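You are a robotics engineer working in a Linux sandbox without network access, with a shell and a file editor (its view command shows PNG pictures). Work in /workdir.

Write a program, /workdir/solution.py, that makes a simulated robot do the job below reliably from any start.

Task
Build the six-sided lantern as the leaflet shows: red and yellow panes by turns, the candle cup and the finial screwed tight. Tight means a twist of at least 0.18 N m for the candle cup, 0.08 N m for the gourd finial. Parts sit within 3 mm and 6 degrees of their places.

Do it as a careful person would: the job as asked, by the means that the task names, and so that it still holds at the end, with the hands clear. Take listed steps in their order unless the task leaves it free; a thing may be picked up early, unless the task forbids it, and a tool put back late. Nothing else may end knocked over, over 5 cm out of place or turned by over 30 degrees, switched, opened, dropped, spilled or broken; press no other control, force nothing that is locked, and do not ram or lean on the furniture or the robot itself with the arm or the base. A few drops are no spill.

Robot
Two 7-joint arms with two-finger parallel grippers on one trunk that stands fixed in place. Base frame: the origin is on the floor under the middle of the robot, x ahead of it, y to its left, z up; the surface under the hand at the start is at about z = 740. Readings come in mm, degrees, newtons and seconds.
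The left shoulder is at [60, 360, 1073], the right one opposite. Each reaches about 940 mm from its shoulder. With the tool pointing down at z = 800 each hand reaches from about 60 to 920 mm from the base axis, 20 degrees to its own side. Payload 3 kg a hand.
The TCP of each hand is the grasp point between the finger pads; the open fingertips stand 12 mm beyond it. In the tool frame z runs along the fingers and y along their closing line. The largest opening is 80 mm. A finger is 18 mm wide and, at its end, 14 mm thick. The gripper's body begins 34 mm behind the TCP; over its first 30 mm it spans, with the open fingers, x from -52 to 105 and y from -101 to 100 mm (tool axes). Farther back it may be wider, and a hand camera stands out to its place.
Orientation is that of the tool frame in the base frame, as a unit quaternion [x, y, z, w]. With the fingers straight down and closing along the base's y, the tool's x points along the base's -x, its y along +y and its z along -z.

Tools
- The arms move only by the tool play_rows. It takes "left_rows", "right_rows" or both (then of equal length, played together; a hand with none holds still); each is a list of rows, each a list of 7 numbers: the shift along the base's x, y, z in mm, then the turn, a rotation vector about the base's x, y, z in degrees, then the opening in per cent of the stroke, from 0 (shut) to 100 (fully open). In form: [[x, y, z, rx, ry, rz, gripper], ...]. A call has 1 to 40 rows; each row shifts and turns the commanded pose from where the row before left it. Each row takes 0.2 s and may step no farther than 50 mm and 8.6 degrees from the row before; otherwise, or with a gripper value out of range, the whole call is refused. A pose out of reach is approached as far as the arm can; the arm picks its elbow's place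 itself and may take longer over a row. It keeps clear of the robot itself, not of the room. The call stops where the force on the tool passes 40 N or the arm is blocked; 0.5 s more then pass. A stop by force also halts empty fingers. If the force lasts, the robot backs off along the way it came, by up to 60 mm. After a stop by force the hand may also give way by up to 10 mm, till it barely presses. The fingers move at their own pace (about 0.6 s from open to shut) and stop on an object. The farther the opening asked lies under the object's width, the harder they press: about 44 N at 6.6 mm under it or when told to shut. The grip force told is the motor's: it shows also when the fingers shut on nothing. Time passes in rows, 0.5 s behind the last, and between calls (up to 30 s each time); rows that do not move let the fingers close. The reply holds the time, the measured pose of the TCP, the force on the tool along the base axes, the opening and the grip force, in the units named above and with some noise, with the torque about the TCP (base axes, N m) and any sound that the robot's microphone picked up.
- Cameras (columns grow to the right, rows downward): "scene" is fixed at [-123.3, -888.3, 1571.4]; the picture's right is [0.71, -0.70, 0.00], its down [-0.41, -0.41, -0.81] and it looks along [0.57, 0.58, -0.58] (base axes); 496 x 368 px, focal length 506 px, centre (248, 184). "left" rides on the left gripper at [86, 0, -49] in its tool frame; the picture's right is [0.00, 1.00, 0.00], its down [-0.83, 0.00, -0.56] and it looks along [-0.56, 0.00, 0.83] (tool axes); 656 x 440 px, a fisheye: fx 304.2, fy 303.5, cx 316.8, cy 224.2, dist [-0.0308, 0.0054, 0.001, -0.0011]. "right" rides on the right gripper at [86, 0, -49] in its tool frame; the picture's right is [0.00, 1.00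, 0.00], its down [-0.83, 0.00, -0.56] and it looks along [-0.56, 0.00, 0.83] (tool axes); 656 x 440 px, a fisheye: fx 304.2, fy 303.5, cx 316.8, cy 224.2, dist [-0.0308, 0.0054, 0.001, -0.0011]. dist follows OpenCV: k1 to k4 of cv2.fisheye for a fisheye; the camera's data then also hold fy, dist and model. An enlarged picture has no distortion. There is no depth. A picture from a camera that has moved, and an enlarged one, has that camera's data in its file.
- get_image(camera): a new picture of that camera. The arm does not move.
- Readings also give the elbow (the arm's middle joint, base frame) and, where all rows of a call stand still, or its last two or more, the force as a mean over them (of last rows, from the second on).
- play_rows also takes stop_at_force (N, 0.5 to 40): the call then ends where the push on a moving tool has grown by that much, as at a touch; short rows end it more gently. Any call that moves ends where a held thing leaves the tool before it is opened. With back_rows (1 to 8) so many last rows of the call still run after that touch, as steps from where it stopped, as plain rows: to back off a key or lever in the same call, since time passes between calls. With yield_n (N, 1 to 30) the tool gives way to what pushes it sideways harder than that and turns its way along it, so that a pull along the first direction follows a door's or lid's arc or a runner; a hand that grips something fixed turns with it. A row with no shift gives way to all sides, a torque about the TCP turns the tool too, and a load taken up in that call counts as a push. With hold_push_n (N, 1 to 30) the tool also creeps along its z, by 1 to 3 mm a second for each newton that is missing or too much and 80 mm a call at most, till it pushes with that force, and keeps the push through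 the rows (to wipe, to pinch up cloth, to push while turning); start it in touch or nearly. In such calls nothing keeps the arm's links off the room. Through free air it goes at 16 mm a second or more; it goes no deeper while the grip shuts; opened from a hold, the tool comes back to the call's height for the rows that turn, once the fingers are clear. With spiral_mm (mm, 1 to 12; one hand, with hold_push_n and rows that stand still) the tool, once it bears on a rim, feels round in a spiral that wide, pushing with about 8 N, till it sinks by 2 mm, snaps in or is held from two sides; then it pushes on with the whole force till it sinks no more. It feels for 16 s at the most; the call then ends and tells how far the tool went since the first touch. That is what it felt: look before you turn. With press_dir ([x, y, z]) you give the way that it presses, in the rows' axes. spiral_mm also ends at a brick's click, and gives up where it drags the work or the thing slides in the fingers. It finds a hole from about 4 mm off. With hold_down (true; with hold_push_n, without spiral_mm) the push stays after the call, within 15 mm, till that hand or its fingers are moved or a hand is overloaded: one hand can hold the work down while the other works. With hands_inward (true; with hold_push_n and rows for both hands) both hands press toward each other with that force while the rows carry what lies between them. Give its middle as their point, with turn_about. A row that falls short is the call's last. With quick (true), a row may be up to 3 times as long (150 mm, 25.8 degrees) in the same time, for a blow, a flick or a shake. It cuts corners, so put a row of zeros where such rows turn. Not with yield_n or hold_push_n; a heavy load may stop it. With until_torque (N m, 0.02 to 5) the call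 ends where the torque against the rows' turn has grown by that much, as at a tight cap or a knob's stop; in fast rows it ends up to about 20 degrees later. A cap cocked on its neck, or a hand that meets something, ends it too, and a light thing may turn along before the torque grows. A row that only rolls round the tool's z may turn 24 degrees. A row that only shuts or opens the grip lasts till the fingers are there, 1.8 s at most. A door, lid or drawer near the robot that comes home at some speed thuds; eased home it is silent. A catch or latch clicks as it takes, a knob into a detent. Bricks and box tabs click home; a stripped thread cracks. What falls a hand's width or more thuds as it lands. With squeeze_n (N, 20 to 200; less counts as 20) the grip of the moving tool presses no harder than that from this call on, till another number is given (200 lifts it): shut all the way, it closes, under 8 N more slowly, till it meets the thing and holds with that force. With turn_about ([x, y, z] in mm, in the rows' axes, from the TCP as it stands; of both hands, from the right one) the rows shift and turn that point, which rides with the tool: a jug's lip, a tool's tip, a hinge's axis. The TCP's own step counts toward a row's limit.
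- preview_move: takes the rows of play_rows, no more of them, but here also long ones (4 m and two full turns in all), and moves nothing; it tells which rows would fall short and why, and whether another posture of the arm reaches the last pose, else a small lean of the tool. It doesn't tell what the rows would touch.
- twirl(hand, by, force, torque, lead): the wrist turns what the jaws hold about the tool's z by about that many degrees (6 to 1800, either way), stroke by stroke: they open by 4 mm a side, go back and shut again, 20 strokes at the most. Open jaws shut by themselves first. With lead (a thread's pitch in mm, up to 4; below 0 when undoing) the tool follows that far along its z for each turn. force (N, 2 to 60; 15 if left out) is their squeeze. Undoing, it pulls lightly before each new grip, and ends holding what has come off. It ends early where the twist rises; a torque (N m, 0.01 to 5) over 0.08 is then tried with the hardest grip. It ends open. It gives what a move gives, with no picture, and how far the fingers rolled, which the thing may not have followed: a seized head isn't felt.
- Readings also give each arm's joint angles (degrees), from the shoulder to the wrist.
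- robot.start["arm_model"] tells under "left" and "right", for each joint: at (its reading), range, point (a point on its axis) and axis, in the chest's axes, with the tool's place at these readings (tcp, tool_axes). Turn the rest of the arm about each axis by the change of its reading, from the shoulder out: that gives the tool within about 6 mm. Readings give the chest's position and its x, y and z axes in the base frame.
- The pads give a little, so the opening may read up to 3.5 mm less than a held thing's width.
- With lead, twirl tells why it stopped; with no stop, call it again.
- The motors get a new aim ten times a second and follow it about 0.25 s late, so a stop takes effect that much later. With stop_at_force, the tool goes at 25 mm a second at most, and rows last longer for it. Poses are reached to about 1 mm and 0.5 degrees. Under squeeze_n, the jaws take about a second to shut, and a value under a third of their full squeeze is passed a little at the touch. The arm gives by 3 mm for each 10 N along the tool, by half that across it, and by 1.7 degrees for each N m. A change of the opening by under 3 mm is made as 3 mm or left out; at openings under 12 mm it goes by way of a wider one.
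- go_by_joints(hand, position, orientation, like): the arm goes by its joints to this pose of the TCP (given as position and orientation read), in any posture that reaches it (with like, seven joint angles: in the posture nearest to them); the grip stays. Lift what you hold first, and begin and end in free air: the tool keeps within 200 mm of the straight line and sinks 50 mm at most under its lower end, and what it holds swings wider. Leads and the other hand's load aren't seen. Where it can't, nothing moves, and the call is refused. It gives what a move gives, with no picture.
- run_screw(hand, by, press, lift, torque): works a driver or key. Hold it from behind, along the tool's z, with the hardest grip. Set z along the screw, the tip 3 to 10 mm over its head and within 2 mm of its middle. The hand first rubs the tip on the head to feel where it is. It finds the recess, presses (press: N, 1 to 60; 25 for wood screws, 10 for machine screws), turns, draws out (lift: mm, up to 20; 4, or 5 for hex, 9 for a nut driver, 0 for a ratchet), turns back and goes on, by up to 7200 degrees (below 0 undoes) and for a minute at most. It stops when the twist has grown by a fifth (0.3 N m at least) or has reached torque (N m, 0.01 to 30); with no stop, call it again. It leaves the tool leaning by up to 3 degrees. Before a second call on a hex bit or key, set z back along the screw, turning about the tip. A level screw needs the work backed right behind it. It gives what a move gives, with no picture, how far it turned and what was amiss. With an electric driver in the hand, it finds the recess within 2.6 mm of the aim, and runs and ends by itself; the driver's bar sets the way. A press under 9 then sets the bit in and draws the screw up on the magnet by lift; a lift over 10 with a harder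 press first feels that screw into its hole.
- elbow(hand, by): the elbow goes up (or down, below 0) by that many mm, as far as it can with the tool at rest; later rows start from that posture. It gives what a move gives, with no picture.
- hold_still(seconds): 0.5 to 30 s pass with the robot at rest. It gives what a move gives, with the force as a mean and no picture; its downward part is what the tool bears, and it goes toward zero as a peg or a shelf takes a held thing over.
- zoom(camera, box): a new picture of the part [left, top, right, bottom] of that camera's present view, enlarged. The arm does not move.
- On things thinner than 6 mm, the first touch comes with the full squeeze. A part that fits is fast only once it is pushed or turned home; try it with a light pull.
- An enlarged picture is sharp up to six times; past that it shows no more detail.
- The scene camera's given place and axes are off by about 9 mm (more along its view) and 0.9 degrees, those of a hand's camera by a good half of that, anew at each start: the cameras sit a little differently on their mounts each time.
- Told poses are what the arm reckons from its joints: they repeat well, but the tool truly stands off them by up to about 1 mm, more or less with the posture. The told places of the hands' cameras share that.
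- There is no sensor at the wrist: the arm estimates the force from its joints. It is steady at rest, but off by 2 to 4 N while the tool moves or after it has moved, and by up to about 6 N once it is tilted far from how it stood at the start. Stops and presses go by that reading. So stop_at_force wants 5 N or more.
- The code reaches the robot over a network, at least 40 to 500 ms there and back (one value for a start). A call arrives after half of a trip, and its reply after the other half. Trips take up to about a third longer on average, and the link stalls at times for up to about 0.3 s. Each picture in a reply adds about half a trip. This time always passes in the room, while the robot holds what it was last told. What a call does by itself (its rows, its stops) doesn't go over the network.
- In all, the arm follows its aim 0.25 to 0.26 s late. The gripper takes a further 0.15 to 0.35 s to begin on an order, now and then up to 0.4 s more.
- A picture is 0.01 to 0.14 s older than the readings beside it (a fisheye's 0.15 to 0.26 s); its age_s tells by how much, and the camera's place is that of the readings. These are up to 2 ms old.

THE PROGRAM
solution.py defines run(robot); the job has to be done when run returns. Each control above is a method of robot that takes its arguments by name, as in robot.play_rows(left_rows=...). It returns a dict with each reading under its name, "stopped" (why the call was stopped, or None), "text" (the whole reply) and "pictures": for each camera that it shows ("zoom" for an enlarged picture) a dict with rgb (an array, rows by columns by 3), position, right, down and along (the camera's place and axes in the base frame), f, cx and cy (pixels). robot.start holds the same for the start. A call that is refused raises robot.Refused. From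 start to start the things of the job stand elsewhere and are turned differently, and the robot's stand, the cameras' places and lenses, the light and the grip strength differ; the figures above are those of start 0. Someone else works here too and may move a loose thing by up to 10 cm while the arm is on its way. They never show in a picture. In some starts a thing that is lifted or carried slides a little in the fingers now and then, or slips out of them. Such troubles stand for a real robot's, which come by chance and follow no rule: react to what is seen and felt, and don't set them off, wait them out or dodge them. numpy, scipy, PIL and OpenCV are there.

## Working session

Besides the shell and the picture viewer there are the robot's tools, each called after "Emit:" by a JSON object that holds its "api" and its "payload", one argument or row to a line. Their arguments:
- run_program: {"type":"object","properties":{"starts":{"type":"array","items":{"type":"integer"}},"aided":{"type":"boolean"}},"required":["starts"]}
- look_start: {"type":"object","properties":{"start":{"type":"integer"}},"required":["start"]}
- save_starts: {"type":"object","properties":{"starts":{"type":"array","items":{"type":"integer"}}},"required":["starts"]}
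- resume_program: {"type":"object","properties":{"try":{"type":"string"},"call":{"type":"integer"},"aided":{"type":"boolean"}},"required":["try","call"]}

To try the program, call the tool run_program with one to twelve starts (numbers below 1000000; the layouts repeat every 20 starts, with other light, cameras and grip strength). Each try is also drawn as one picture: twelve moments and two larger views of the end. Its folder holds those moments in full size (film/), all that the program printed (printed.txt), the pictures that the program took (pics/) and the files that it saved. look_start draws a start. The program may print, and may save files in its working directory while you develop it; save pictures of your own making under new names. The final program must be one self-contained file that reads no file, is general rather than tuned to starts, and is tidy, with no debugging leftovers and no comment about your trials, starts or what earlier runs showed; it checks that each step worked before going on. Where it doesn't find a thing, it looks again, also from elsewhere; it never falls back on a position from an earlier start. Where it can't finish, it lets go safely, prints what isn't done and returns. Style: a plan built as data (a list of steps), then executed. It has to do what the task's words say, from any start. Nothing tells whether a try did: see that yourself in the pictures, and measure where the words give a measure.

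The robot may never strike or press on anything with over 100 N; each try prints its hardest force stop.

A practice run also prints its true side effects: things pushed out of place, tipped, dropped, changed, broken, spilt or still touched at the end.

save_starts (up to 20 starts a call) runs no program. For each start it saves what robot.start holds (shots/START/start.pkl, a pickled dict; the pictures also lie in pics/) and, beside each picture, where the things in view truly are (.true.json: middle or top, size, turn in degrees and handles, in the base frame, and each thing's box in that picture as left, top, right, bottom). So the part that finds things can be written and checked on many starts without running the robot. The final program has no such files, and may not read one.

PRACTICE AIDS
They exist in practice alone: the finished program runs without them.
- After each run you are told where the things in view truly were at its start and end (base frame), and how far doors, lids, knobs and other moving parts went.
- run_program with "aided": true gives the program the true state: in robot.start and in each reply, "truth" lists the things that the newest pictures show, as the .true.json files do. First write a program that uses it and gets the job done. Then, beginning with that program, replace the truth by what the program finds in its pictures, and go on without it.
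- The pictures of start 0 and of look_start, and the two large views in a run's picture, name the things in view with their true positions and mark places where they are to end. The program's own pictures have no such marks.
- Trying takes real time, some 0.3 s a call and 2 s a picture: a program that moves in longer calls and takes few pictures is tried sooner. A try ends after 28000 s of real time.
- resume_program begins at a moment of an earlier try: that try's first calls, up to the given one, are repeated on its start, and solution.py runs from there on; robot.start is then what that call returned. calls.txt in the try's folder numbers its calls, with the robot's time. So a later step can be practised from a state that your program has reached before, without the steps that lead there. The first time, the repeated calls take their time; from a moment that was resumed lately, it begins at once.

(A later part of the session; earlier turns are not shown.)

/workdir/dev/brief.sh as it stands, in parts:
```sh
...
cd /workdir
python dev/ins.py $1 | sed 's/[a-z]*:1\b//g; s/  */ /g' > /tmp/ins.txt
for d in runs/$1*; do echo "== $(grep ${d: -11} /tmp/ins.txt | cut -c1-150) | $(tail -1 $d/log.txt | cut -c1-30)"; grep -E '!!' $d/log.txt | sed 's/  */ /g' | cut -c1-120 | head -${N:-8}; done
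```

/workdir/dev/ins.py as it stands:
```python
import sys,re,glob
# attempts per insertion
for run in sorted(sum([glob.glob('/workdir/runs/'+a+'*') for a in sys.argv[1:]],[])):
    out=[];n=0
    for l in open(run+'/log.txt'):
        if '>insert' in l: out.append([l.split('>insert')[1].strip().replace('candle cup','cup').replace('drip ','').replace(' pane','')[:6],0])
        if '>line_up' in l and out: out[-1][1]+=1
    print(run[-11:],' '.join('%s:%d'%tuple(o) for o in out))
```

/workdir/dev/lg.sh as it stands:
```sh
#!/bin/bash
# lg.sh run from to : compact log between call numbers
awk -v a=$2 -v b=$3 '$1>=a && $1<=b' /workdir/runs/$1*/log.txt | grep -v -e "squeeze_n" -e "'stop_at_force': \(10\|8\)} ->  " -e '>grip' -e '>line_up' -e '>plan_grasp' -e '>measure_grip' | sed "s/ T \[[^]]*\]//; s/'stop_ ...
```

Emit:
{"api": "run_program", "payload": {
  "starts": [100,101,102,103,104,105,106,107,108,110,114,118],
  "aided": true
}}

```text
start 100: the program ran to its end; ended at 890 s after 555 calls; force stops 1, the hardest at 40 N; side effects: none; picture: runs/025_start100/film.png
truly, at the start (base frame, mm): lantern base middle [636.0, -210.0, 763.0], turned -173.0 degrees; drip pan middle [474.0, -175.0, 746.0], turned 170.0 degrees; battery candle middle [486.0, -512.0, 775.0], turned -163.0 degrees; red lantern pane middle [616.0, 107.0, 806.0], turned -128.0 degrees; yellow lantern pane middle [668.0, 66.0, 806.0], turned -128.0 degrees; red lantern pane middle [572.0, 50.0, 806.0], turned -128.0 degrees; yellow lantern pane middle [624.0, 9.0, 806.0], turned -128.0 degrees; red lantern pane middle [580.0, -48.0, 806.0], turned -128.0 degrees; yellow lantern pane middle [528.0, -8.0, 806.0], turned -128.0 degrees; lantern roof middle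 [612.0, -437.0, 772.0], turned -106.0 degrees; candle cup middle [455.0, -336.0, 757.0], turned -30.0 degrees; gourd finial middle [469.0, -408.0, 753.0], turned -53.0 degrees; panel holder middle [594.0, 33.0, 750.0], turned -128.0 degrees; small pitcher middle [448.0, -610.0, 771.0], turned -110.0 degrees; steel infuser middle [553.0, -580.0, 759.0], turned -90.0 degrees; leaflet middle [856.0, -64.0, 873.0], turned -90.0 degrees
truly, at the end (base frame, mm): lantern base middle [636.0, -211.0, 763.0], turned 144.0 degrees; drip pan middle [636.0, -210.0, 778.0], turned 135.0 degrees; battery candle middle [636.0, -211.0, 827.0], turned -168.0 degrees; red lantern pane middle [664.0, -172.0, 817.0], turned 144.0 degrees; yellow lantern pane middle [616.0, -167.0, 817.0], turned -156.0 degrees; red lantern pane middle [655.0, -254.0, 817.0], turned -156.0 degrees; yellow lantern pane middle [608.0, -250.0, 817.0], turned 144.0 degrees; red lantern pane middle [588.0, -206.0, 817.0], turned -96.0 degrees; yellow lantern pane middle [683.0, -216.0, 817.0], turned -96.0 degrees; lantern roof middle [635.0, -210.0, 900.0], turned -96.0 degrees; candle cup middle [636.0, -211.0, 791.0], turned -83.0 degrees; gourd finial middle [635.0, -210.0, 939.0], turned 125.0 degrees; small pitcher middle [448.0, -610.0, 771.0], turned -110.0 degrees; steel infuser middle [553.0, -580.0, 759.0], turned -90.0 degrees; tasting cup middle [428.0, -720.0, 756.0], turned -90.0 degrees; clay pot lid middle [548.0, -665.0, 753.0], turned -90.0 degrees
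stand red pane 3 in its slot: the red pane slipped out of the fingers
The lantern is built.

start 101: the program ran to its end; ended at 943 s after 556 calls; force stops 0; side effects: none; picture: runs/025_start101/film.png
truly, at the start (base frame, mm): lantern base middle [613.0, -1.0, 763.0], turned -94.0 degrees; drip pan middle [463.0, -161.0, 746.0], turned -35.0 degrees; battery candle middle [513.0, -311.0, 775.0], turned -130.0 degrees; red lantern pane middle [537.0, 297.0, 806.0], turned -107.0 degrees; yellow lantern pane middle [600.0, 277.0, 806.0], turned -107.0 degrees; red lantern pane middle [515.0, 228.0, 806.0], turned -107.0 degrees; yellow lantern pane middle [578.0, 208.0, 806.0], turned -107.0 degrees; red lantern pane middle [556.0, 140.0, 806.0], turned -107.0 degrees; yellow lantern pane middle [493.0, 160.0, 806.0], turned -107.0 degrees; lantern roof middle [719.0, -248.0, 772.0], turned -2.0 degrees; candle cup middle [516.0, -236.0, 757.0], turned 20.0 degrees; gourd finial middle [452.0, -260.0, 753.0], turned 40.0 degrees; panel holder middle [541.0, 220.0, 750.0], turned -107.0 degrees; steel infuser middle [603.0, -430.0, 759.0], turned -90.0 degrees; small clay pot middle [703.0, -469.0, 765.0], turned -78.0 degrees; small pitcher middle [498.0, -460.0, 771.0], turned -110.0 degrees
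truly, at the end (base frame, mm): lantern base middle [612.0, 0.0, 763.0], turned -99.0 degrees; drip pan middle [611.0, 0.0, 778.0], turned -31.0 degrees; battery candle middle [611.0, 0.0, 827.0], turned -115.0 degrees; red lantern pane middle [641.0, 37.0, 817.0], turned -40.0 degrees; yellow lantern pane middle [594.0, 45.0, 817.0], turned -160.0 degrees; red lantern pane middle [629.0, -45.0, 817.0], turned -160.0 degrees; yellow lantern pane middle [659.0, -8.0, 817.0], turned -100.0 degrees; red lantern pane middle [564.0, 7.0, 817.0], turned -100.0 degrees; yellow lantern pane middle [581.0, -37.0, 817.0], turned -40.0 degrees; lantern roof middle [611.0, -1.0, 900.0], turned 21.0 degrees; candle cup middle [612.0, 0.0, 791.0], turned 3.0 degrees; gourd finial middle [611.0, -1.0, 939.0], turned -158.0 degrees; small pitcher middle [498.0, -460.0, 771.0], turned -110.0 degrees; tasting cup middle [478.0, -570.0, 756.0], turned -90.0 degrees; tasting cup middle [473.0, -660.0, 756.0], turned -90.0 degrees; clay pot lid middle [598.0, -515.0, 753.0], turned -90.0 degrees
The lantern is built.

start 102: the program ran to its end; ended at 1098 s after 568 calls; force stops 0; side effects: none; picture: runs/025_start102/film.png
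truly, at the start (base frame, mm): lantern base middle [481.0, -69.0, 763.0], turned 83.0 degrees; drip pan middle [529.0, -207.0, 746.0], turned -99.0 degrees; battery candle middle [633.0, -407.0, 775.0], turned -76.0 degrees; red lantern pane middle [693.0, 153.0, 806.0], turned -98.0 degrees; yellow lantern pane middle [758.0, 143.0, 806.0], turned -98.0 degrees; red lantern pane middle [683.0, 81.0, 806.0], turned -98.0 degrees; yellow lantern pane middle [748.0, 72.0, 806.0], turned -98.0 degrees; red lantern pane middle [738.0, 1.0, 806.0], turned -98.0 degrees; yellow lantern pane middle [673.0, 10.0, 806.0], turned -98.0 degrees; lantern roof middle [672.0, -244.0, 772.0], turned -3.0 degrees; candle cup middle [517.0, -331.0, 757.0], turned 36.0 degrees; gourd finial middle [538.0, -400.0, 753.0], turned -151.0 degrees; panel holder middle [710.0, 77.0, 750.0], turned -98.0 degrees; steel infuser middle [603.0, -530.0, 759.0], turned -90.0 degrees; small pitcher middle [498.0, -560.0, 771.0], turned -110.0 degrees; small clay pot middle [703.0, -569.0, 765.0], turned -78.0 degrees
truly, at the end (base frame, mm): lantern base middle [482.0, -69.0, 763.0], turned 77.0 degrees; drip pan middle [483.0, -69.0, 778.0], turned -89.0 degrees; battery candle middle [482.0, -69.0, 827.0], turned -70.0 degrees; red lantern pane middle [496.0, -115.0, 817.0], turned -164.0 degrees; yellow lantern pane middle [529.0, -80.0, 817.0], turned -104.0 degrees; red lantern pane middle [516.0, -34.0, 817.0], turned -44.0 degrees; yellow lantern pane middle [449.0, -104.0, 817.0], turned -44.0 degrees; red lantern pane middle [436.0, -58.0, 817.0], turned -104.0 degrees; yellow lantern pane middle [469.0, -23.0, 817.0], turned -164.0 degrees; lantern roof middle [483.0, -69.0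, 900.0], turned 16.0 degrees; candle cup middle [482.0, -69.0, 791.0], turned 20.0 degrees; gourd finial middle [483.0, -69.0, 939.0], turned 36.0 degrees; small pitcher middle [498.0, -560.0, 771.0], turned -110.0 degrees; tasting cup middle [478.0, -670.0, 756.0], turned -90.0 degrees; steel infuser middle [603.0, -530.0, 759.0], turned -90.0 degrees; clay pot lid middle [598.0, -615.0, 753.0], turned -90.0 degrees
lay the drip pan over the stud: the fingers shut to 0 mm instead of 52 mm
The lantern is built.

start 103: the program ran to its end; ended at 588 s after 336 calls; force stops 0; side effects: none; picture: runs/025_start103/film.png
truly, at the start (base frame, mm): lantern base middle [481.0, 17.0, 763.0], turned 180.0 degrees; drip pan middle [521.0, -210.0, 746.0], turned -68.0 degrees; battery candle middle [582.0, -477.0, 775.0], turned -151.0 degrees; red lantern pane middle [708.0, 94.0, 806.0], turned -91.0 degrees; yellow lantern pane middle [774.0, 93.0, 806.0], turned -91.0 degrees; red lantern pane middle [707.0, 22.0, 806.0], turned -91.0 degrees; yellow lantern pane middle [773.0, 21.0, 806.0], turned -91.0 degrees; red lantern pane middle [772.0, -51.0, 806.0], turned -91.0 degrees; yellow lantern pane middle [706.0, -50.0, 806.0], turned -91.0 degrees; lantern roof middle [694.0, -278.0, 772.0], turned 20.0 degrees; candle cup middle [524.0, -363.0, 757.0], turned -180.0 degrees; gourd finial middle [499.0, -301.0, 753.0], turned 178.0 degrees; steel infuser middle [603.0, -580.0, 759.0], turned -90.0 degrees; panel holder middle [734.0, 22.0, 750.0], turned -91.0 degrees; small pitcher middle [498.0, -610.0, 771.0], turned -110.0 degrees; leaflet middle [911.0, -192.0, 873.0], turned -88.0 degrees
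truly, at the end (base frame, mm): lantern base middle [458.0, 6.0, 763.0], turned 180.0 degrees; drip pan middle [458.0, 7.0, 778.0], turned -27.0 degrees; battery candle middle [458.0, 7.0, 827.0], turned -156.0 degrees; red lantern pane middle [708.0, 94.0, 806.0], turned -91.0 degrees; yellow lantern pane middle [774.0, 93.0, 806.0], turned -91.0 degrees; red lantern pane middle [612.0, 76.0, 743.0], turned 170.0 degrees; yellow lantern pane middle [773.0, 21.0, 806.0], turned -91.0 degrees; red lantern pane middle [772.0, -51.0, 806.0], turned -91.0 degrees; yellow lantern pane middle [706.0, -50.0, 806.0], turned -91.0 degrees; lantern roof middle [694.0, -278.0, 772.0], turned 20.0 degrees; candle cup middle [458.0, 6.0, 791.0], turned 164.0 degrees; gourd finial middle [499.0, -301.0, 753.0], turned 178.0 degrees; small pitcher middle [498.0, -610.0, 771.0], turned -110.0 degrees; steel infuser middle [603.0, -580.0, 759.0], turned -90.0 degrees; tasting cup middle [478.0, -720.0, 756.0], turned -90.0 degrees
screw the candle cup tight: the fingers shut to 0 mm instead of 29 mm
stand red pane 1 in its slot: the red pane slipped out of the fingers
stand red pane 1 in its slot: there is no way to take the red pane
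stand red pane 1 in its slot: there is no way to take the red pane
stand red pane 1 in its slot: there is no way to take the red pane
stand red pane 1 in its slot: there is no way to take the red pane
stand red pane 1 in its slot: there is no way to take the red pane
stand red pane 1 in its slot: there is no way to take the red pane
stand red pane 1 in its slot: there is no way to take the red pane
stand red pane 1 in its slot: there is no way to take the red pane
stand red pane 1 in its slot: there is no way to take the red pane
stand red pane 1 in its slot: there is no way to take the red pane
stand red pane 1 in its slot: there is no way to take the red pane
Not done: stand red pane 1 in its slot; stand red pane 2 in its slot; stand red pane 3 in its slot; stand yellow pane 1 in its slot; stand yellow pane 2 in its slot; stand yellow pane 3 in its slot; set the roof on the panes; set the finial on the roof; screw the finial tight; square the roof

start 104: the program ran to its end; ended at 1096 s after 705 calls; force stops 0; side effects: none; picture: runs/025_start104/film.png
truly, at the start (base frame, mm): lantern base middle [422.0, 59.0, 763.0], turned 179.0 degrees; drip pan middle [455.0, -159.0, 746.0], turned 28.0 degrees; battery candle middle [475.0, -508.0, 775.0], turned 51.0 degrees; red lantern pane middle [545.0, -5.0, 806.0], turned -91.0 degrees; yellow lantern pane middle [611.0, -6.0, 806.0], turned -91.0 degrees; red lantern pane middle [544.0, -77.0, 806.0], turned -91.0 degrees; yellow lantern pane middle [610.0, -78.0, 806.0], turned -91.0 degrees; red lantern pane middle [609.0, -150.0, 806.0], turned -91.0 degrees; yellow lantern pane middle [543.0, -149.0, 806.0], turned -91.0 degrees; lantern roof middle [672.0, -291.0, 772.0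], turned 78.0 degrees; candle cup middle [544.0, -351.0, 757.0], turned 153.0 degrees; gourd finial middle [486.0, -347.0, 753.0], turned 126.0 degrees; panel holder middle [572.0, -78.0, 750.0], turned -91.0 degrees; steel infuser middle [553.0, -580.0, 759.0], turned -90.0 degrees; small pitcher middle [448.0, -610.0, 771.0], turned -110.0 degrees; small clay pot middle [653.0, -619.0, 765.0], turned -78.0 degrees
truly, at the end (base frame, mm): lantern base middle [421.0, 60.0, 763.0], turned 175.0 degrees; drip pan middle [420.0, 60.0, 778.0], turned 27.0 degrees; red lantern pane middle [425.0, 108.0, 817.0], turned -6.0 degrees; yellow lantern pane middle [382.0, 88.0, 817.0], turned -125.0 degrees; red lantern pane middle [377.0, 40.0, 817.0], turned -64.0 degrees; yellow lantern pane middle [417.0, 12.0, 817.0], turned -6.0 degrees; red lantern pane middle [460.0, 33.0, 817.0], turned -125.0 degrees; yellow lantern pane middle [464.0, 81.0, 817.0], turned -65.0 degrees; lantern roof middle [422.0, 60.0, 900.0], turned 55.0 degrees; gourd finial middle [422.0, 60.0, 939.0], turned -11.0 degrees; small pitcher middle [448.0, -610.0, 771.0], turned -110.0 degrees; steel infuser middle [553.0, -580.0, 759.0], turned -90.0 degrees; tasting cup middle [428.0, -720.0, 756.0], turned -90.0 degrees; clay pot lid middle [548.0, -665.0, 753.0], turned -90.0 degrees
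set the finial on the roof: the fingers shut to 0 mm instead of 27 mm
The lantern is built.

start 105: the program ran to its end; ended at 718 s after 480 calls; force stops 0; side effects: none; picture: runs/025_start105/film.png
truly, at the start (base frame, mm): lantern base middle [676.0, 43.0, 763.0], turned -92.0 degrees; drip pan middle [538.0, -86.0, 746.0], turned -90.0 degrees; battery candle middle [580.0, -335.0, 775.0], turned 112.0 degrees; red lantern pane middle [738.0, 337.0, 806.0], turned -125.0 degrees; yellow lantern pane middle [792.0, 299.0, 806.0], turned -125.0 degrees; red lantern pane middle [696.0, 278.0, 806.0], turned -125.0 degrees; yellow lantern pane middle [750.0, 240.0, 806.0], turned -125.0 degrees; red lantern pane middle [709.0, 181.0, 806.0], turned -125.0 degrees; yellow lantern pane middle [655.0, 219.0, 806.0], turned -125.0 degrees; lantern roof middle [732.0, -240.0, 772.0], turned 164.0 degrees; candle cup middle [590.0, -201.0, 757.0], turned 11.0 degrees; gourd finial middle [563.0, 11.0, 753.0], turned 121.0 degrees; steel infuser middle [653.0, -380.0, 759.0], turned -90.0 degrees; panel holder middle [719.0, 262.0, 750.0], turned -125.0 degrees; small pitcher middle [548.0, -410.0, 771.0], turned -110.0 degrees; small clay pot middle [753.0, -419.0, 765.0], turned -78.0 degrees
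truly, at the end (base frame, mm): lantern base middle [674.0, 42.0, 763.0], turned -96.0 degrees; drip pan middle [674.0, 42.0, 778.0], turned -97.0 degrees; battery candle middle [674.0, 42.0, 827.0], turned 116.0 degrees; red lantern pane middle [721.0, 37.0, 817.0], turned -96.0 degrees; yellow lantern pane middle [702.0, 81.0, 818.0], turned -36.0 degrees; red lantern pane middle [645.0, 4.0, 817.0], turned -36.0 degrees; yellow lantern pane middle [693.0, -2.0, 817.0], turned -156.0 degrees; red lantern pane middle [655.0, 86.0, 817.0], turned -156.0 degrees; yellow lantern pane middle [626.0, 47.0, 817.0], turned -96.0 degrees; lantern roof middle [673.0, 41.0, 900.0], turned -156.0 degrees; candle cup middle [674.0, 42.0, 791.0], turned 78.0 degrees; gourd finial middle [563.0, 11.0, 753.0], turned 121.0 degrees; tasting cup middle [528.0, -520.0, 756.0], turned -90.0 degrees; tasting cup middle [523.0, -610.0, 756.0], turned -90.0 degrees; small pitcher middle [548.0, -410.0, 771.0], turned -110.0 degrees; tasting cup middle [533.0, -705.0, 756.0], turned -90.0 degrees
set the finial on the roof: there is no way to take the finial
set the finial on the roof: there is no way to take the finial
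set the finial on the roof: there is no way to take the finial
set the finial on the roof: there is no way to take the finial
set the finial on the roof: there is no way to take the finial
set the finial on the roof: there is no way to take the finial
set the finial on the roof: there is no way to take the finial
set the finial on the roof: there is no way to take the finial
set the finial on the roof: there is no way to take the finial
set the finial on the roof: there is no way to take the finial
set the finial on the roof: there is no way to take the finial
set the finial on the roof: there is no way to take the finial
Not done: set the finial on the roof; screw the finial tight; square the roof

start 106: the program ran to its end; ended at 659 s after 373 calls; force stops 0; side effects: none; picture: runs/025_start106/film.png
truly, at the start (base frame, mm): lantern base middle [745.0, -142.0, 763.0], turned 179.0 degrees; drip pan middle [665.0, -260.0, 746.0], turned -103.0 degrees; battery candle middle [506.0, -492.0, 775.0], turned 107.0 degrees; red lantern pane middle [555.0, 139.0, 806.0], turned -87.0 degrees; yellow lantern pane middle [621.0, 142.0, 806.0], turned -87.0 degrees; red lantern pane middle [558.0, 67.0, 806.0], turned -87.0 degrees; yellow lantern pane middle [624.0, 70.0, 806.0], turned -87.0 degrees; red lantern pane middle [628.0, -2.0, 806.0], turned -87.0 degrees; yellow lantern pane middle [562.0, -5.0, 806.0], turned -87.0 degrees; lantern roof middle [764.0, -416.0, 772.0], turned 170.0 degrees; candle cup middle [557.0, -415.0, 757.0], turned -90.0 degrees; gourd finial middle [517.0, -346.0, 753.0], turned -81.0 degrees; steel infuser middle [653.0, -580.0, 759.0], turned -90.0 degrees; small pitcher middle [548.0, -610.0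, 771.0], turned -110.0 degrees; panel holder middle [586.0, 68.0, 750.0], turned -87.0 degrees; small clay pot middle [753.0, -619.0, 765.0], turned -78.0 degrees
truly, at the end (base frame, mm): lantern base middle [745.0, -140.0, 763.0], turned 174.0 degrees; drip pan middle [745.0, -139.0, 778.0], turned -97.0 degrees; battery candle middle [745.0, -140.0, 827.0], turned 136.0 degrees; red lantern pane middle [741.0, -188.0, 817.0], turned -5.0 degrees; yellow lantern pane middle [621.0, 142.0, 806.0], turned -87.0 degrees; red lantern pane middle [706.0, -112.0, 818.0], turned -125.0 degrees; yellow lantern pane middle [624.0, 70.0, 806.0], turned -87.0 degrees; red lantern pane middle [789.0, -120.0, 817.0], turned -66.0 degrees; yellow lantern pane middle [660.0, 2.0, 758.0], turned -76.0 degrees; lantern roof middle [764.0, -416.0, 772.0], turned 170.0 degrees; candle cup middle [745.0, -140.0, 791.0], turned -101.0 degrees; gourd finial middle [517.0, -346.0, 753.0], turned -81.0 degrees; small pitcher middle [548.0, -610.0, 771.0], turned -110.0 degrees; tasting cup middle [528.0, -720.0, 756.0], turned -90.0 degrees
stand yellow pane 1 in its slot: the yellow pane slipped out of the fingers
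stand yellow pane 1 in its slot: there is no way to take the yellow pane
stand yellow pane 1 in its slot: there is no way to take the yellow pane
stand yellow pane 1 in its slot: there is no way to take the yellow pane
stand yellow pane 1 in its slot: there is no way to take the yellow pane
stand yellow pane 1 in its slot: there is no way to take the yellow pane
stand yellow pane 1 in its slot: there is no way to take the yellow pane
stand yellow pane 1 in its slot: there is no way to take the yellow pane
stand yellow pane 1 in its slot: there is no way to take the yellow pane
stand yellow pane 1 in its slot: there is no way to take the yellow pane
stand yellow pane 1 in its slot: there is no way to take the yellow pane
stand yellow pane 1 in its slot: there is no way to take the yellow pane
Not done: stand yellow pane 1 in its slot; stand yellow pane 2 in its slot; stand yellow pane 3 in its slot; set the roof on the panes; set the finial on the roof; screw the finial tight; square the roof

start 107: the program ran to its end; ended at 1215 s after 590 calls; force stops 0; side effects: none; picture: runs/025_start107/film.png
truly, at the start (base frame, mm): lantern base middle [646.0, -11.0, 763.0], turned -102.0 degrees; drip pan middle [513.0, -64.0, 746.0], turned 5.0 degrees; battery candle middle [425.0, -277.0, 775.0], turned 106.0 degrees; red lantern pane middle [656.0, 280.0, 806.0], turned -89.0 degrees; yellow lantern pane middle [722.0, 281.0, 806.0], turned -89.0 degrees; red lantern pane middle [657.0, 208.0, 806.0], turned -89.0 degrees; yellow lantern pane middle [723.0, 209.0, 806.0], turned -89.0 degrees; red lantern pane middle [725.0, 137.0, 806.0], turned -89.0 degrees; yellow lantern pane middle [659.0, 136.0, 806.0], turned -89.0 degrees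; lantern roof middle [702.0, -246.0, 772.0], turned -108.0 degrees; candle cup middle [509.0, -253.0, 757.0], turned 56.0 degrees; gourd finial middle [523.0, -194.0, 753.0], turned 143.0 degrees; steel infuser middle [603.0, -430.0, 759.0], turned -90.0 degrees; small pitcher middle [498.0, -460.0, 771.0], turned -110.0 degrees; panel holder middle [685.0, 208.0, 750.0], turned -89.0 degrees; small clay pot middle [703.0, -469.0, 765.0], turned -78.0 degrees
truly, at the end (base frame, mm): lantern base middle [646.0, -13.0, 763.0], turned -108.0 degrees; drip pan middle [646.0, -12.0, 778.0], turned 8.0 degrees; battery candle middle [646.0, -12.0, 827.0], turned 132.0 degrees; red lantern pane middle [635.0, 34.0, 817.0], turned -168.0 degrees; yellow lantern pane middle [600.0, 2.0, 817.0], turned -108.0 degrees; red lantern pane middle [691.0, -27.0, 817.0], turned -108.0 degrees; yellow lantern pane middle [681.0, 20.0, 817.0], turned -48.0 degrees; red lantern pane middle [611.0, -45.0, 817.0], turned -48.0 degrees; yellow lantern pane middle [656.0, -60.0, 817.0], turned -168.0 degrees; lantern roof middle [646.0, -13.0, 900.0], turned -108.0 degrees; candle cup middle [646.0, -13.0, 791.0], turned 44.0 degrees; gourd finial middle [646.0, -13.0, 939.0], turned -50.0 degrees; small pitcher middle [498.0, -460.0, 771.0], turned -110.0 degrees; tasting cup middle [478.0, -570.0, 756.0], turned -90.0 degrees; tasting cup middle [473.0, -660.0, 756.0], turned -90.0 degrees; clay pot lid middle [598.0, -515.0, 753.0], turned -90.0 degrees
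set the finial on the roof: the fingers met something on their way down
The lantern is built.

start 108: the program ran to its end; ended at 774 s after 397 calls; force stops 0; side effects: none; picture: runs/025_start108/film.png
truly, at the start (base frame, mm): lantern base middle [482.0, 7.0, 763.0], turned 89.0 degrees; drip pan middle [493.0, -180.0, 746.0], turned -87.0 degrees; battery candle middle [403.0, -139.0, 775.0], turned -58.0 degrees; red lantern pane middle [656.0, 257.0, 806.0], turned -98.0 degrees; yellow lantern pane middle [722.0, 247.0, 806.0], turned -98.0 degrees; red lantern pane middle [646.0, 185.0, 806.0], turned -98.0 degrees; yellow lantern pane middle [711.0, 176.0, 806.0], turned -98.0 degrees; red lantern pane middle [701.0, 105.0, 806.0], turned -98.0 degrees; yellow lantern pane middle [636.0, 114.0, 806.0], turned -98.0 degrees; lantern roof middle [638.0, -51.0, 772.0], turned -96.0 degrees; candle cup middle [574.0, -183.0, 757.0], turned 41.0 degrees; gourd finial middle [419.0, -211.0, 753.0], turned -177.0 degrees; panel holder middle [673.0, 182.0, 750.0], turned -98.0 degrees; steel infuser middle [553.0, -430.0, 759.0], turned -90.0 degrees; small clay pot middle [653.0, -469.0, 765.0], turned -78.0 degrees; small pitcher middle [448.0, -460.0, 771.0], turned -110.0 degrees
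truly, at the end (base frame, mm): lantern base middle [481.0, 7.0, 763.0], turned 89.0 degrees; drip pan middle [482.0, 7.0, 778.0], turned -92.0 degrees; battery candle middle [481.0, 7.0, 827.0], turned -53.0 degrees; red lantern pane middle [645.0, 217.0, 785.0], turned -156.0 degrees; yellow lantern pane middle [723.0, 249.0, 806.0], turned -99.0 degrees; red lantern pane middle [506.0, 48.0, 818.0], turned -31.0 degrees; yellow lantern pane middle [712.0, 177.0, 806.0], turned -99.0 degrees; red lantern pane middle [504.0, -35.0, 817.0], turned -152.0 degrees; yellow lantern pane middle [625.0, 118.0, 806.0], turned -99.0 degrees; lantern roof middle [638.0, -51.0, 772.0], turned -96.0 degrees; candle cup middle [481.0, 7.0, 791.0], turned 29.0 degrees; gourd finial middle [419.0, -211.0, 753.0], turned -177.0 degrees; small pitcher middle [448.0, -460.0, 771.0], turned -110.0 degrees; tasting cup middle [428.0, -570.0, 756.0], turned -90.0 degrees; tasting cup middle [423.0, -660.0, 756.0], turned -90.0 degrees; clay pot lid middle [548.0, -515.0, 753.0], turned -90.0 degrees
lay the drip pan over the stud: the fingers shut to 0 mm instead of 52 mm
stand red pane 3 in its slot: the red pane slipped out of the fingers
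stand red pane 3 in its slot: the left hand did not arrive: out of reach
stand red pane 3 in its slot: the red pane slipped out of the fingers
stand red pane 3 in its slot: there is no way to take the red pane
stand red pane 3 in its slot: there is no way to take the red pane
stand red pane 3 in its slot: there is no way to take the red pane
stand red pane 3 in its slot: there is no way to take the red pane
stand red pane 3 in its slot: there is no way to take the red pane
stand red pane 3 in its slot: there is no way to take the red pane
stand red pane 3 in its slot: there is no way to take the red pane
stand red pane 3 in its slot: there is no way to take the red pane
stand red pane 3 in its slot: there is no way to take the red pane
Not done: stand red pane 3 in its slot; stand yellow pane 1 in its slot; stand yellow pane 2 in its slot; stand yellow pane 3 in its slot; set the roof on the panes; set the finial on the roof; screw the finial tight; square the roof

start 110: the program ran to its end; ended at 918 s after 540 calls; force stops 1, the hardest at 43 N; side effects: none; picture: runs/025_start110/film.png
truly, at the start (base frame, mm): lantern base middle [627.0, 46.0, 763.0], turned -91.0 degrees; drip pan middle [489.0, 14.0, 746.0], turned -96.0 degrees; battery candle middle [435.0, -91.0, 775.0], turned -126.0 degrees; red lantern pane middle [439.0, 309.0, 806.0], turned -63.0 degrees; yellow lantern pane middle [498.0, 340.0, 806.0], turned -63.0 degrees; red lantern pane middle [472.0, 245.0, 806.0], turned -63.0 degrees; yellow lantern pane middle [531.0, 275.0, 806.0], turned -63.0 degrees; red lantern pane middle [564.0, 211.0, 806.0], turned -63.0 degrees; yellow lantern pane middle [505.0, 181.0, 806.0], turned -63.0 degrees; lantern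 roof middle [632.0, -210.0, 772.0], turned -68.0 degrees; candle cup middle [454.0, -185.0, 757.0], turned -84.0 degrees; gourd finial middle [504.0, -119.0, 753.0], turned -174.0 degrees; panel holder middle [497.0, 258.0, 750.0], turned -63.0 degrees; steel infuser middle [553.0, -380.0, 759.0], turned -90.0 degrees; small pitcher middle [448.0, -410.0, 771.0], turned -110.0 degrees; small clay pot middle [653.0, -419.0, 765.0], turned -78.0 degrees
truly, at the end (base frame, mm): lantern base middle [628.0, 49.0, 763.0], turned -105.0 degrees; drip pan middle [629.0, 48.0, 778.0], turned -107.0 degrees; battery candle middle [628.0, 49.0, 827.0], turned -130.0 degrees; red lantern pane middle [595.0, 15.0, 817.0], turned -45.0 degrees; yellow lantern pane middle [641.0, 3.0, 817.0], turned 15.0 degrees; red lantern pane middle [616.0, 95.0, 817.0], turned 15.0 degrees; yellow lantern pane middle [583.0, 61.0, 817.0], turned -105.0 degrees; red lantern pane middle [675.0, 36.0, 817.0], turned -105.0 degrees; yellow lantern pane middle [662.0, 83.0, 817.0], turned -45.0 degrees; lantern roof middle [630.0, 49.0, 900.0], turned -45.0 degrees; candle cup middle [628.0, 49.0, 791.0], turned -89.0 degrees; gourd finial middle [630.0, 49.0, 939.0], turned -59.0 degrees; tasting cup middle [428.0, -520.0, 756.0], turned -90.0 degrees; small pitcher middle [448.0, -410.0, 771.0], turned -110.0 degrees; tasting cup middle [423.0, -610.0, 756.0], turned -90.0 degrees; clay pot lid middle [548.0, -465.0, 753.0], turned -90.0 degrees
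set the roof on the panes: the roof slipped out of the fingers
The lantern is built.

start 114: the program ran to its end; ended at 1248 s after 622 calls; force stops 1, the hardest at 40 N; side effects: none; picture: runs/025_start114/film.png
truly, at the start (base frame, mm): lantern base middle [557.0, -37.0, 763.0], turned -90.0 degrees; drip pan middle [416.0, -31.0, 746.0], turned -117.0 degrees; battery candle middle [343.0, -317.0, 775.0], turned 122.0 degrees; red lantern pane middle [381.0, 255.0, 806.0], turned -82.0 degrees; yellow lantern pane middle [446.0, 264.0, 806.0], turned -82.0 degrees; red lantern pane middle [391.0, 183.0, 806.0], turned -82.0 degrees; yellow lantern pane middle [456.0, 193.0, 806.0], turned -82.0 degrees; red lantern pane middle [466.0, 122.0, 806.0], turned -82.0 degrees; yellow lantern pane middle [401.0, 112.0, 806.0], turned -82.0 degrees; lantern roof middle [584.0, -252.0, 772.0], turned 4.0 degrees; candle cup middle [342.0, -102.0, 757.0], turned -112.0 degrees; gourd finial middle [423.0, -219.0, 753.0], turned -91.0 degrees; panel holder middle [418.0, 187.0, 750.0], turned -82.0 degrees; steel infuser middle [503.0, -430.0, 759.0], turned -90.0 degrees; small clay pot middle [603.0, -469.0, 765.0], turned -78.0 degrees; leaflet middle [798.0, 19.0, 873.0], turned -91.0 degrees
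truly, at the end (base frame, mm): lantern base middle [559.0, -36.0, 763.0], turned -98.0 degrees; drip pan middle [558.0, -36.0, 778.0], turned -113.0 degrees; battery candle middle [559.0, -36.0, 827.0], turned 156.0 degrees; red lantern pane middle [511.0, -29.0, 817.0], turned -98.0 degrees; yellow lantern pane middle [529.0, -74.0, 817.0], turned -39.0 degrees; red lantern pane middle [589.0, 2.0, 817.0], turned -38.0 degrees; yellow lantern pane middle [541.0, 9.0, 817.0], turned -158.0 degrees; red lantern pane middle [577.0, -80.0, 817.0], turned -159.0 degrees; yellow lantern pane middle [607.0, -42.0, 817.0], turned -98.0 degrees; lantern roof middle [559.0, -36.0, 900.0], turned 22.0 degrees; candle cup middle [559.0, -36.0, 791.0], turned -140.0 degrees; gourd finial middle [559.0, -36.0, 939.0], turned 97.0 degrees; small pitcher middle [398.0, -460.0, 771.0], turned -110.0 degrees; tasting cup middle [378.0, -570.0, 756.0], turned -90.0 degrees; clay pot lid middle [498.0, -515.0, 753.0], turned -90.0 degrees; steel infuser middle [503.0, -430.0, 759.0], turned -90.0 degrees
lay the drip pan over the stud: the fingers met something on their way down
The lantern is built.

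start 118: the program ran to its end; ended at 972 s after 555 calls; force stops 0; side effects: none; picture: runs/025_start118/film.png
truly, at the start (base frame, mm): lantern base middle [543.0, -24.0, 763.0], turned 75.0 degrees; drip pan middle [381.0, -132.0, 746.0], turned -103.0 degrees; battery candle middle [403.0, -328.0, 775.0], turned 139.0 degrees; red lantern pane middle [489.0, 296.0, 806.0], turned -102.0 degrees; yellow lantern pane middle [553.0, 283.0, 806.0], turned -102.0 degrees; red lantern pane middle [474.0, 226.0, 806.0], turned -102.0 degrees; yellow lantern pane middle [538.0, 212.0, 806.0], turned -102.0 degrees; red lantern pane middle [523.0, 142.0, 806.0], turned -102.0 degrees; yellow lantern pane middle [459.0, 156.0, 806.0], turned -102.0 degrees; lantern roof middle [580.0, -242.0, 772.0], turned -88.0 degrees; candle cup middle [413.0, -242.0, 757.0], turned -66.0 degrees; gourd finial middle [349.0, -237.0, 753.0], turned 104.0 degrees; panel holder middle [500.0, 220.0, 750.0], turned -102.0 degrees; steel infuser middle [503.0, -430.0, 759.0], turned -90.0 degrees; small clay pot middle [603.0, -469.0, 765.0], turned -78.0 degrees; small pitcher middle [398.0, -460.0, 771.0], turned -110.0 degrees
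truly, at the end (base frame, mm): lantern base middle [543.0, -24.0, 763.0], turned 72.0 degrees; drip pan middle [543.0, -24.0, 778.0], turned -98.0 degrees; battery candle middle [542.0, -24.0, 827.0], turned 178.0 degrees; red lantern pane middle [532.0, 23.0, 817.0], turned -168.0 degrees; yellow lantern pane middle [497.0, -9.0, 817.0], turned -108.0 degrees; red lantern pane middle [588.0, -38.0, 817.0], turned -108.0 degrees; yellow lantern pane middle [578.0, 9.0, 817.0], turned -48.0 degrees; red lantern pane middle [507.0, -56.0, 817.0], turned -48.0 degrees; yellow lantern pane middle [553.0, -71.0, 817.0], turned -168.0 degrees; lantern roof middle [543.0, -24.0, 900.0], turned -47.0 degrees; candle cup middle [543.0, -24.0, 791.0], turned -64.0 degrees; gourd finial middle [543.0, -24.0, 939.0], turned -121.0 degrees; small pitcher middle [398.0, -460.0, 771.0], turned -110.0 degrees; tasting cup middle [378.0, -570.0, 756.0], turned -90.0 degrees; clay pot lid middle [498.0, -515.0, 753.0], turned -90.0 degrees; steel infuser middle [503.0, -430.0, 759.0], turned -90.0 degrees
set the finial on the roof: the fingers shut to 0 mm instead of 27 mm
The lantern is built.
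```

```bash
cd /workdir && for s in 100 110 114; do grep -n -B4 -A2 -E 'passed|40 N|force on|blocked' runs/025_start$s/log.txt | sed "s/ T \[[^]]*\]//; s/  */ /g" | cut -c1-170 | head -12; done; for s in 103 106 108; do ls runs/025_start$s/o0*examine* | tail -1; done; ls runs/025_start105/film | tail -3; python dev/ins.py 025 | sed 's/[a-z]*:1\b//g; s/  */ /g'
```

```text
230- 271 417.1 >grip 
231- 272 418.8 play 5 {'stop_at_force': 10} -> [610.1 112.4 877.4] yaw 52 F [0.8, 1.0, -0.1] w 44.0
232- 273 420.6 play 6 {'stop_at_force': 8} -> [611.6 111.8 859.9] yaw 52 F [-1.0, 0.8, 0.4] w 44.0
233- 274 421.9 play 4 {'stop_at_force': 7} -> [611.2 112.5 856.2] yaw 52 F [0.4, 2.2, 1.3] w 44.0
234: 275 422.9 play 2 {'squeeze_n': 40} -> row 1 (right force passed its limit at 40 N [611.3 112.6 856.3] yaw 52 F [1.3, 0.8, 1.0] w 6.0
235- 276 423.7 play 5 {'stop_at_force': 25} -> row 2 (right held thing left the tool; the c [611.1 112.6 866.1] yaw 52 F [0.8, 1.3, -1.8] w 6.0
236- 276 423.7 !! take the red pane slipped out of the fingers
323- 342 559.8 >grip 
324- 343 561.9 play 7 {'stop_at_force': 10} -> [ 631.7 -209.5 809.3] yaw -8 F [-1.3, 0.7, 0.3] w 54.0
325- 344 563.7 play 6 {'stop_at_force': 8} -> [ 632.9 -209.4 792.1] yaw -9 F [-0.9, -1.5, -1.2] w 54.0
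326- 345 565.0 play 4 {'stop_at_force': 7} -> [ 633.2 -209. 789.4] yaw -9 F [-1.2, -1.1, -2.1] w 54.0
327: 346 566.0 play 2 {'squeeze_n': 40} -> row 1 (right force passed its limit at 43 N [ 633.6 -209.2 789.1] yaw -9 F [-0.7, -0.8, -1.1] w 29.2
328- 347 566.7 play 5 {'stop_at_force': 25} -> row 1 (right held thing left the tool; the c [ 633.4 -209.1 796.5] yaw -8 F [0.8, -1.0, -1.5] w 29.0
329- 347 566.7 !! take the roof slipped out of the fingers
53- 31 78.5 fits ['0.81'] state [0.7 0.5 0.1 0. 0. 0. ]
54- 31 78.5 = drip pan [417.1 -30.4 740.1] tilt 0.0 yaw 107.8 | err [1.1 0.6 0.1] true [416.0, -31.0, 746.0] tilt 0 yaw -117.0
55- 31 78.5 >grip 
56- 32 82.9 play 14 {'stop_at_force': 10} -> [416.8 -30.9 775.4] yaw 48 F [2.2, -0.9, 1.5] w 76.0
57: 33 85.0 play 6 {'stop_at_force': 8} -> row 6 (right force passed its limit at 40 N [416.5 -30.4 758.7] yaw 48 F [0.1, -1.0, 1.2] w 76.0
58- 33 85.0 !! grip the fingers met something on their way down
59- 33 85.0 >recover 
runs/025_start103/o0315_examine_616._108._7.jpg
runs/025_start106/o0352_examine_680.___8._7.jpg
runs/025_start108/o0380_examine_648._236._7.jpg
09_519s.png
10_675s.png
11_718s.png
25_start100 red:2 
25_start101 red:2 
25_start102 finial:2
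25_start103 
25_start104 
25_start105 red:2 yellow:2 
25_start106 
25_start107 
25_start108 red:4
25_start110 
25_start114 yellow:2 
25_start118 
```

```bash
cd /workdir && for a in "100 268 290" "110 340 360" "114 33 46" "102 28 46" "103 100 125"; do set -- $a; echo == $1; W=150 dev/lg.sh 025_start$1 $2 $3 | grep -E '= (drip|roof|red|holder|base)|!!' | head -4; done
```

```text
== 100
 271 417.1 = holder [592.6 35. 738.7] tilt 0.0 yaw -128.2 | err [-0.4 2. -1.3] true [593.0, 33.0, 750.0] tilt 0 yaw -128.0
 276 423.7 !! take the red pane slipped out of the fingers
 280 429.5 = red pane [611.7 111.9 744.8] tilt 0.0 yaw -128.1 | err [ 0.7 1.9 -1.7] true [611.0, 110.0, 806.0] tilt 0 yaw -128.0
 280 429.5 = red pane [611.7 111.9 744.8] tilt 0.0 yaw -128.1 | err [ 0.7 1.9 -1.7] true [611.0, 110.0, 806.0] tilt 0 yaw -128.0
== 110
 342 559.8 = roof [ 632.5 -209.2 737.3] tilt 0.0 yaw -8.3 | err [ 0.5 0.8 -2.7] true [632.0, -210.0, 772.0] tilt 0 yaw -68.0
 347 566.7 !! take the roof slipped out of the fingers
 359 588.2 = roof [ 631.8 -209.1 737.1] tilt 0.0 yaw 111.4 | err [ 0.8 0.9 -2.9] true [631.0, -210.0, 772.0] tilt 0 yaw -68.0
== 114
 33 85.0 !! grip the fingers met something on their way down
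 45 115.6 = drip pan [362.5 32.8 741.2] tilt 1.1 yaw 151.3 | err [ 0.5 -0.3 1.2] true [362.0, 33.0, 746.0] tilt 0 yaw -119.0
== 102
 31 72.1 = drip pan [ 529.9 -207.4 739.5] tilt 0.0 yaw -28.4 | err [ 0.9 -0.4 -0.5] true [529.0, -207.0, 746.0] tilt 0 yaw -99.0
 35 81.7 !! grip the fingers shut to 0 mm instead of 52 mm
== 103
```

```bash
cd /workdir && python - <<'E'
import cv2,numpy as np
ims=[cv2.imread(f) for f in ['runs/025_start103/o0315_examine_616._108._7.jpg','runs/025_start106/o0352_examine_680.___8._7.jpg','runs/025_start108/o0380_examine_648._236._7.jpg']]
ims=[cv2.resize(i,(900,int(900*i.shape[0]/i.shape[1])),interpolation=cv2.INTER_AREA) for i in ims]
cv2.imwrite('/tmp/m.png',np.vstack(ims))
E
for s in 103 106 108; do grep -E 'recognise|= (red|yellow) pane' runs/025_start$s/log.txt | tail -3 | sed 's/  */ /g' | cut -c1-150; done
```

```text
 27 64.2 = red pane [762.7 -50.7 746. ] tilt 0.0 yaw -90.9 | err [-9.3 0.3 -0.5] true [772.0, -51.0, 806.0] tilt 6 yaw -91.0
 315 541.8 recognise red pane False 0.94 [600.9 17.5 743.3] tilt 90.0 yaw 169.9
 315 541.8 = red pane [600.9 17.5 743.3] tilt 90.0 yaw 169.9 | err [-0.6 0. 0.3] true [612.0, 76.0, 743.0] tilt 90 yaw 170.0
 352 610.9 recognise yellow pane False 0.36 [599.8 -6. 743.6] tilt 90.0 yaw 100.8
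 352 610.9 recognise yellow pane True 0.66 [604.8 -12.3 771.1] tilt 104.2 yaw -76.2
 352 610.9 = yellow pane [604.8 -12.3 771.1] tilt 104.2 yaw -76.2 | err [ 0.6 0.2 -1.5] true [660.0, 2.0, 758.0] tilt 103 yaw -76.0
 380 738.6 recognise red pane False 0.01 [632.7 158.7 743.1] tilt 90.0 yaw 146.3
 380 738.6 recognise red pane True 0.38 [632.3 157.5 778.6] tilt 92.8 yaw -30.9
 380 738.6 = red pane [632.3 157.5 778.6] tilt 92.8 yaw -30.9 | err [-2.7 -0.9 -9.3] true [645.0, 217.0, 785.0] tilt 90 yaw -156.0
```

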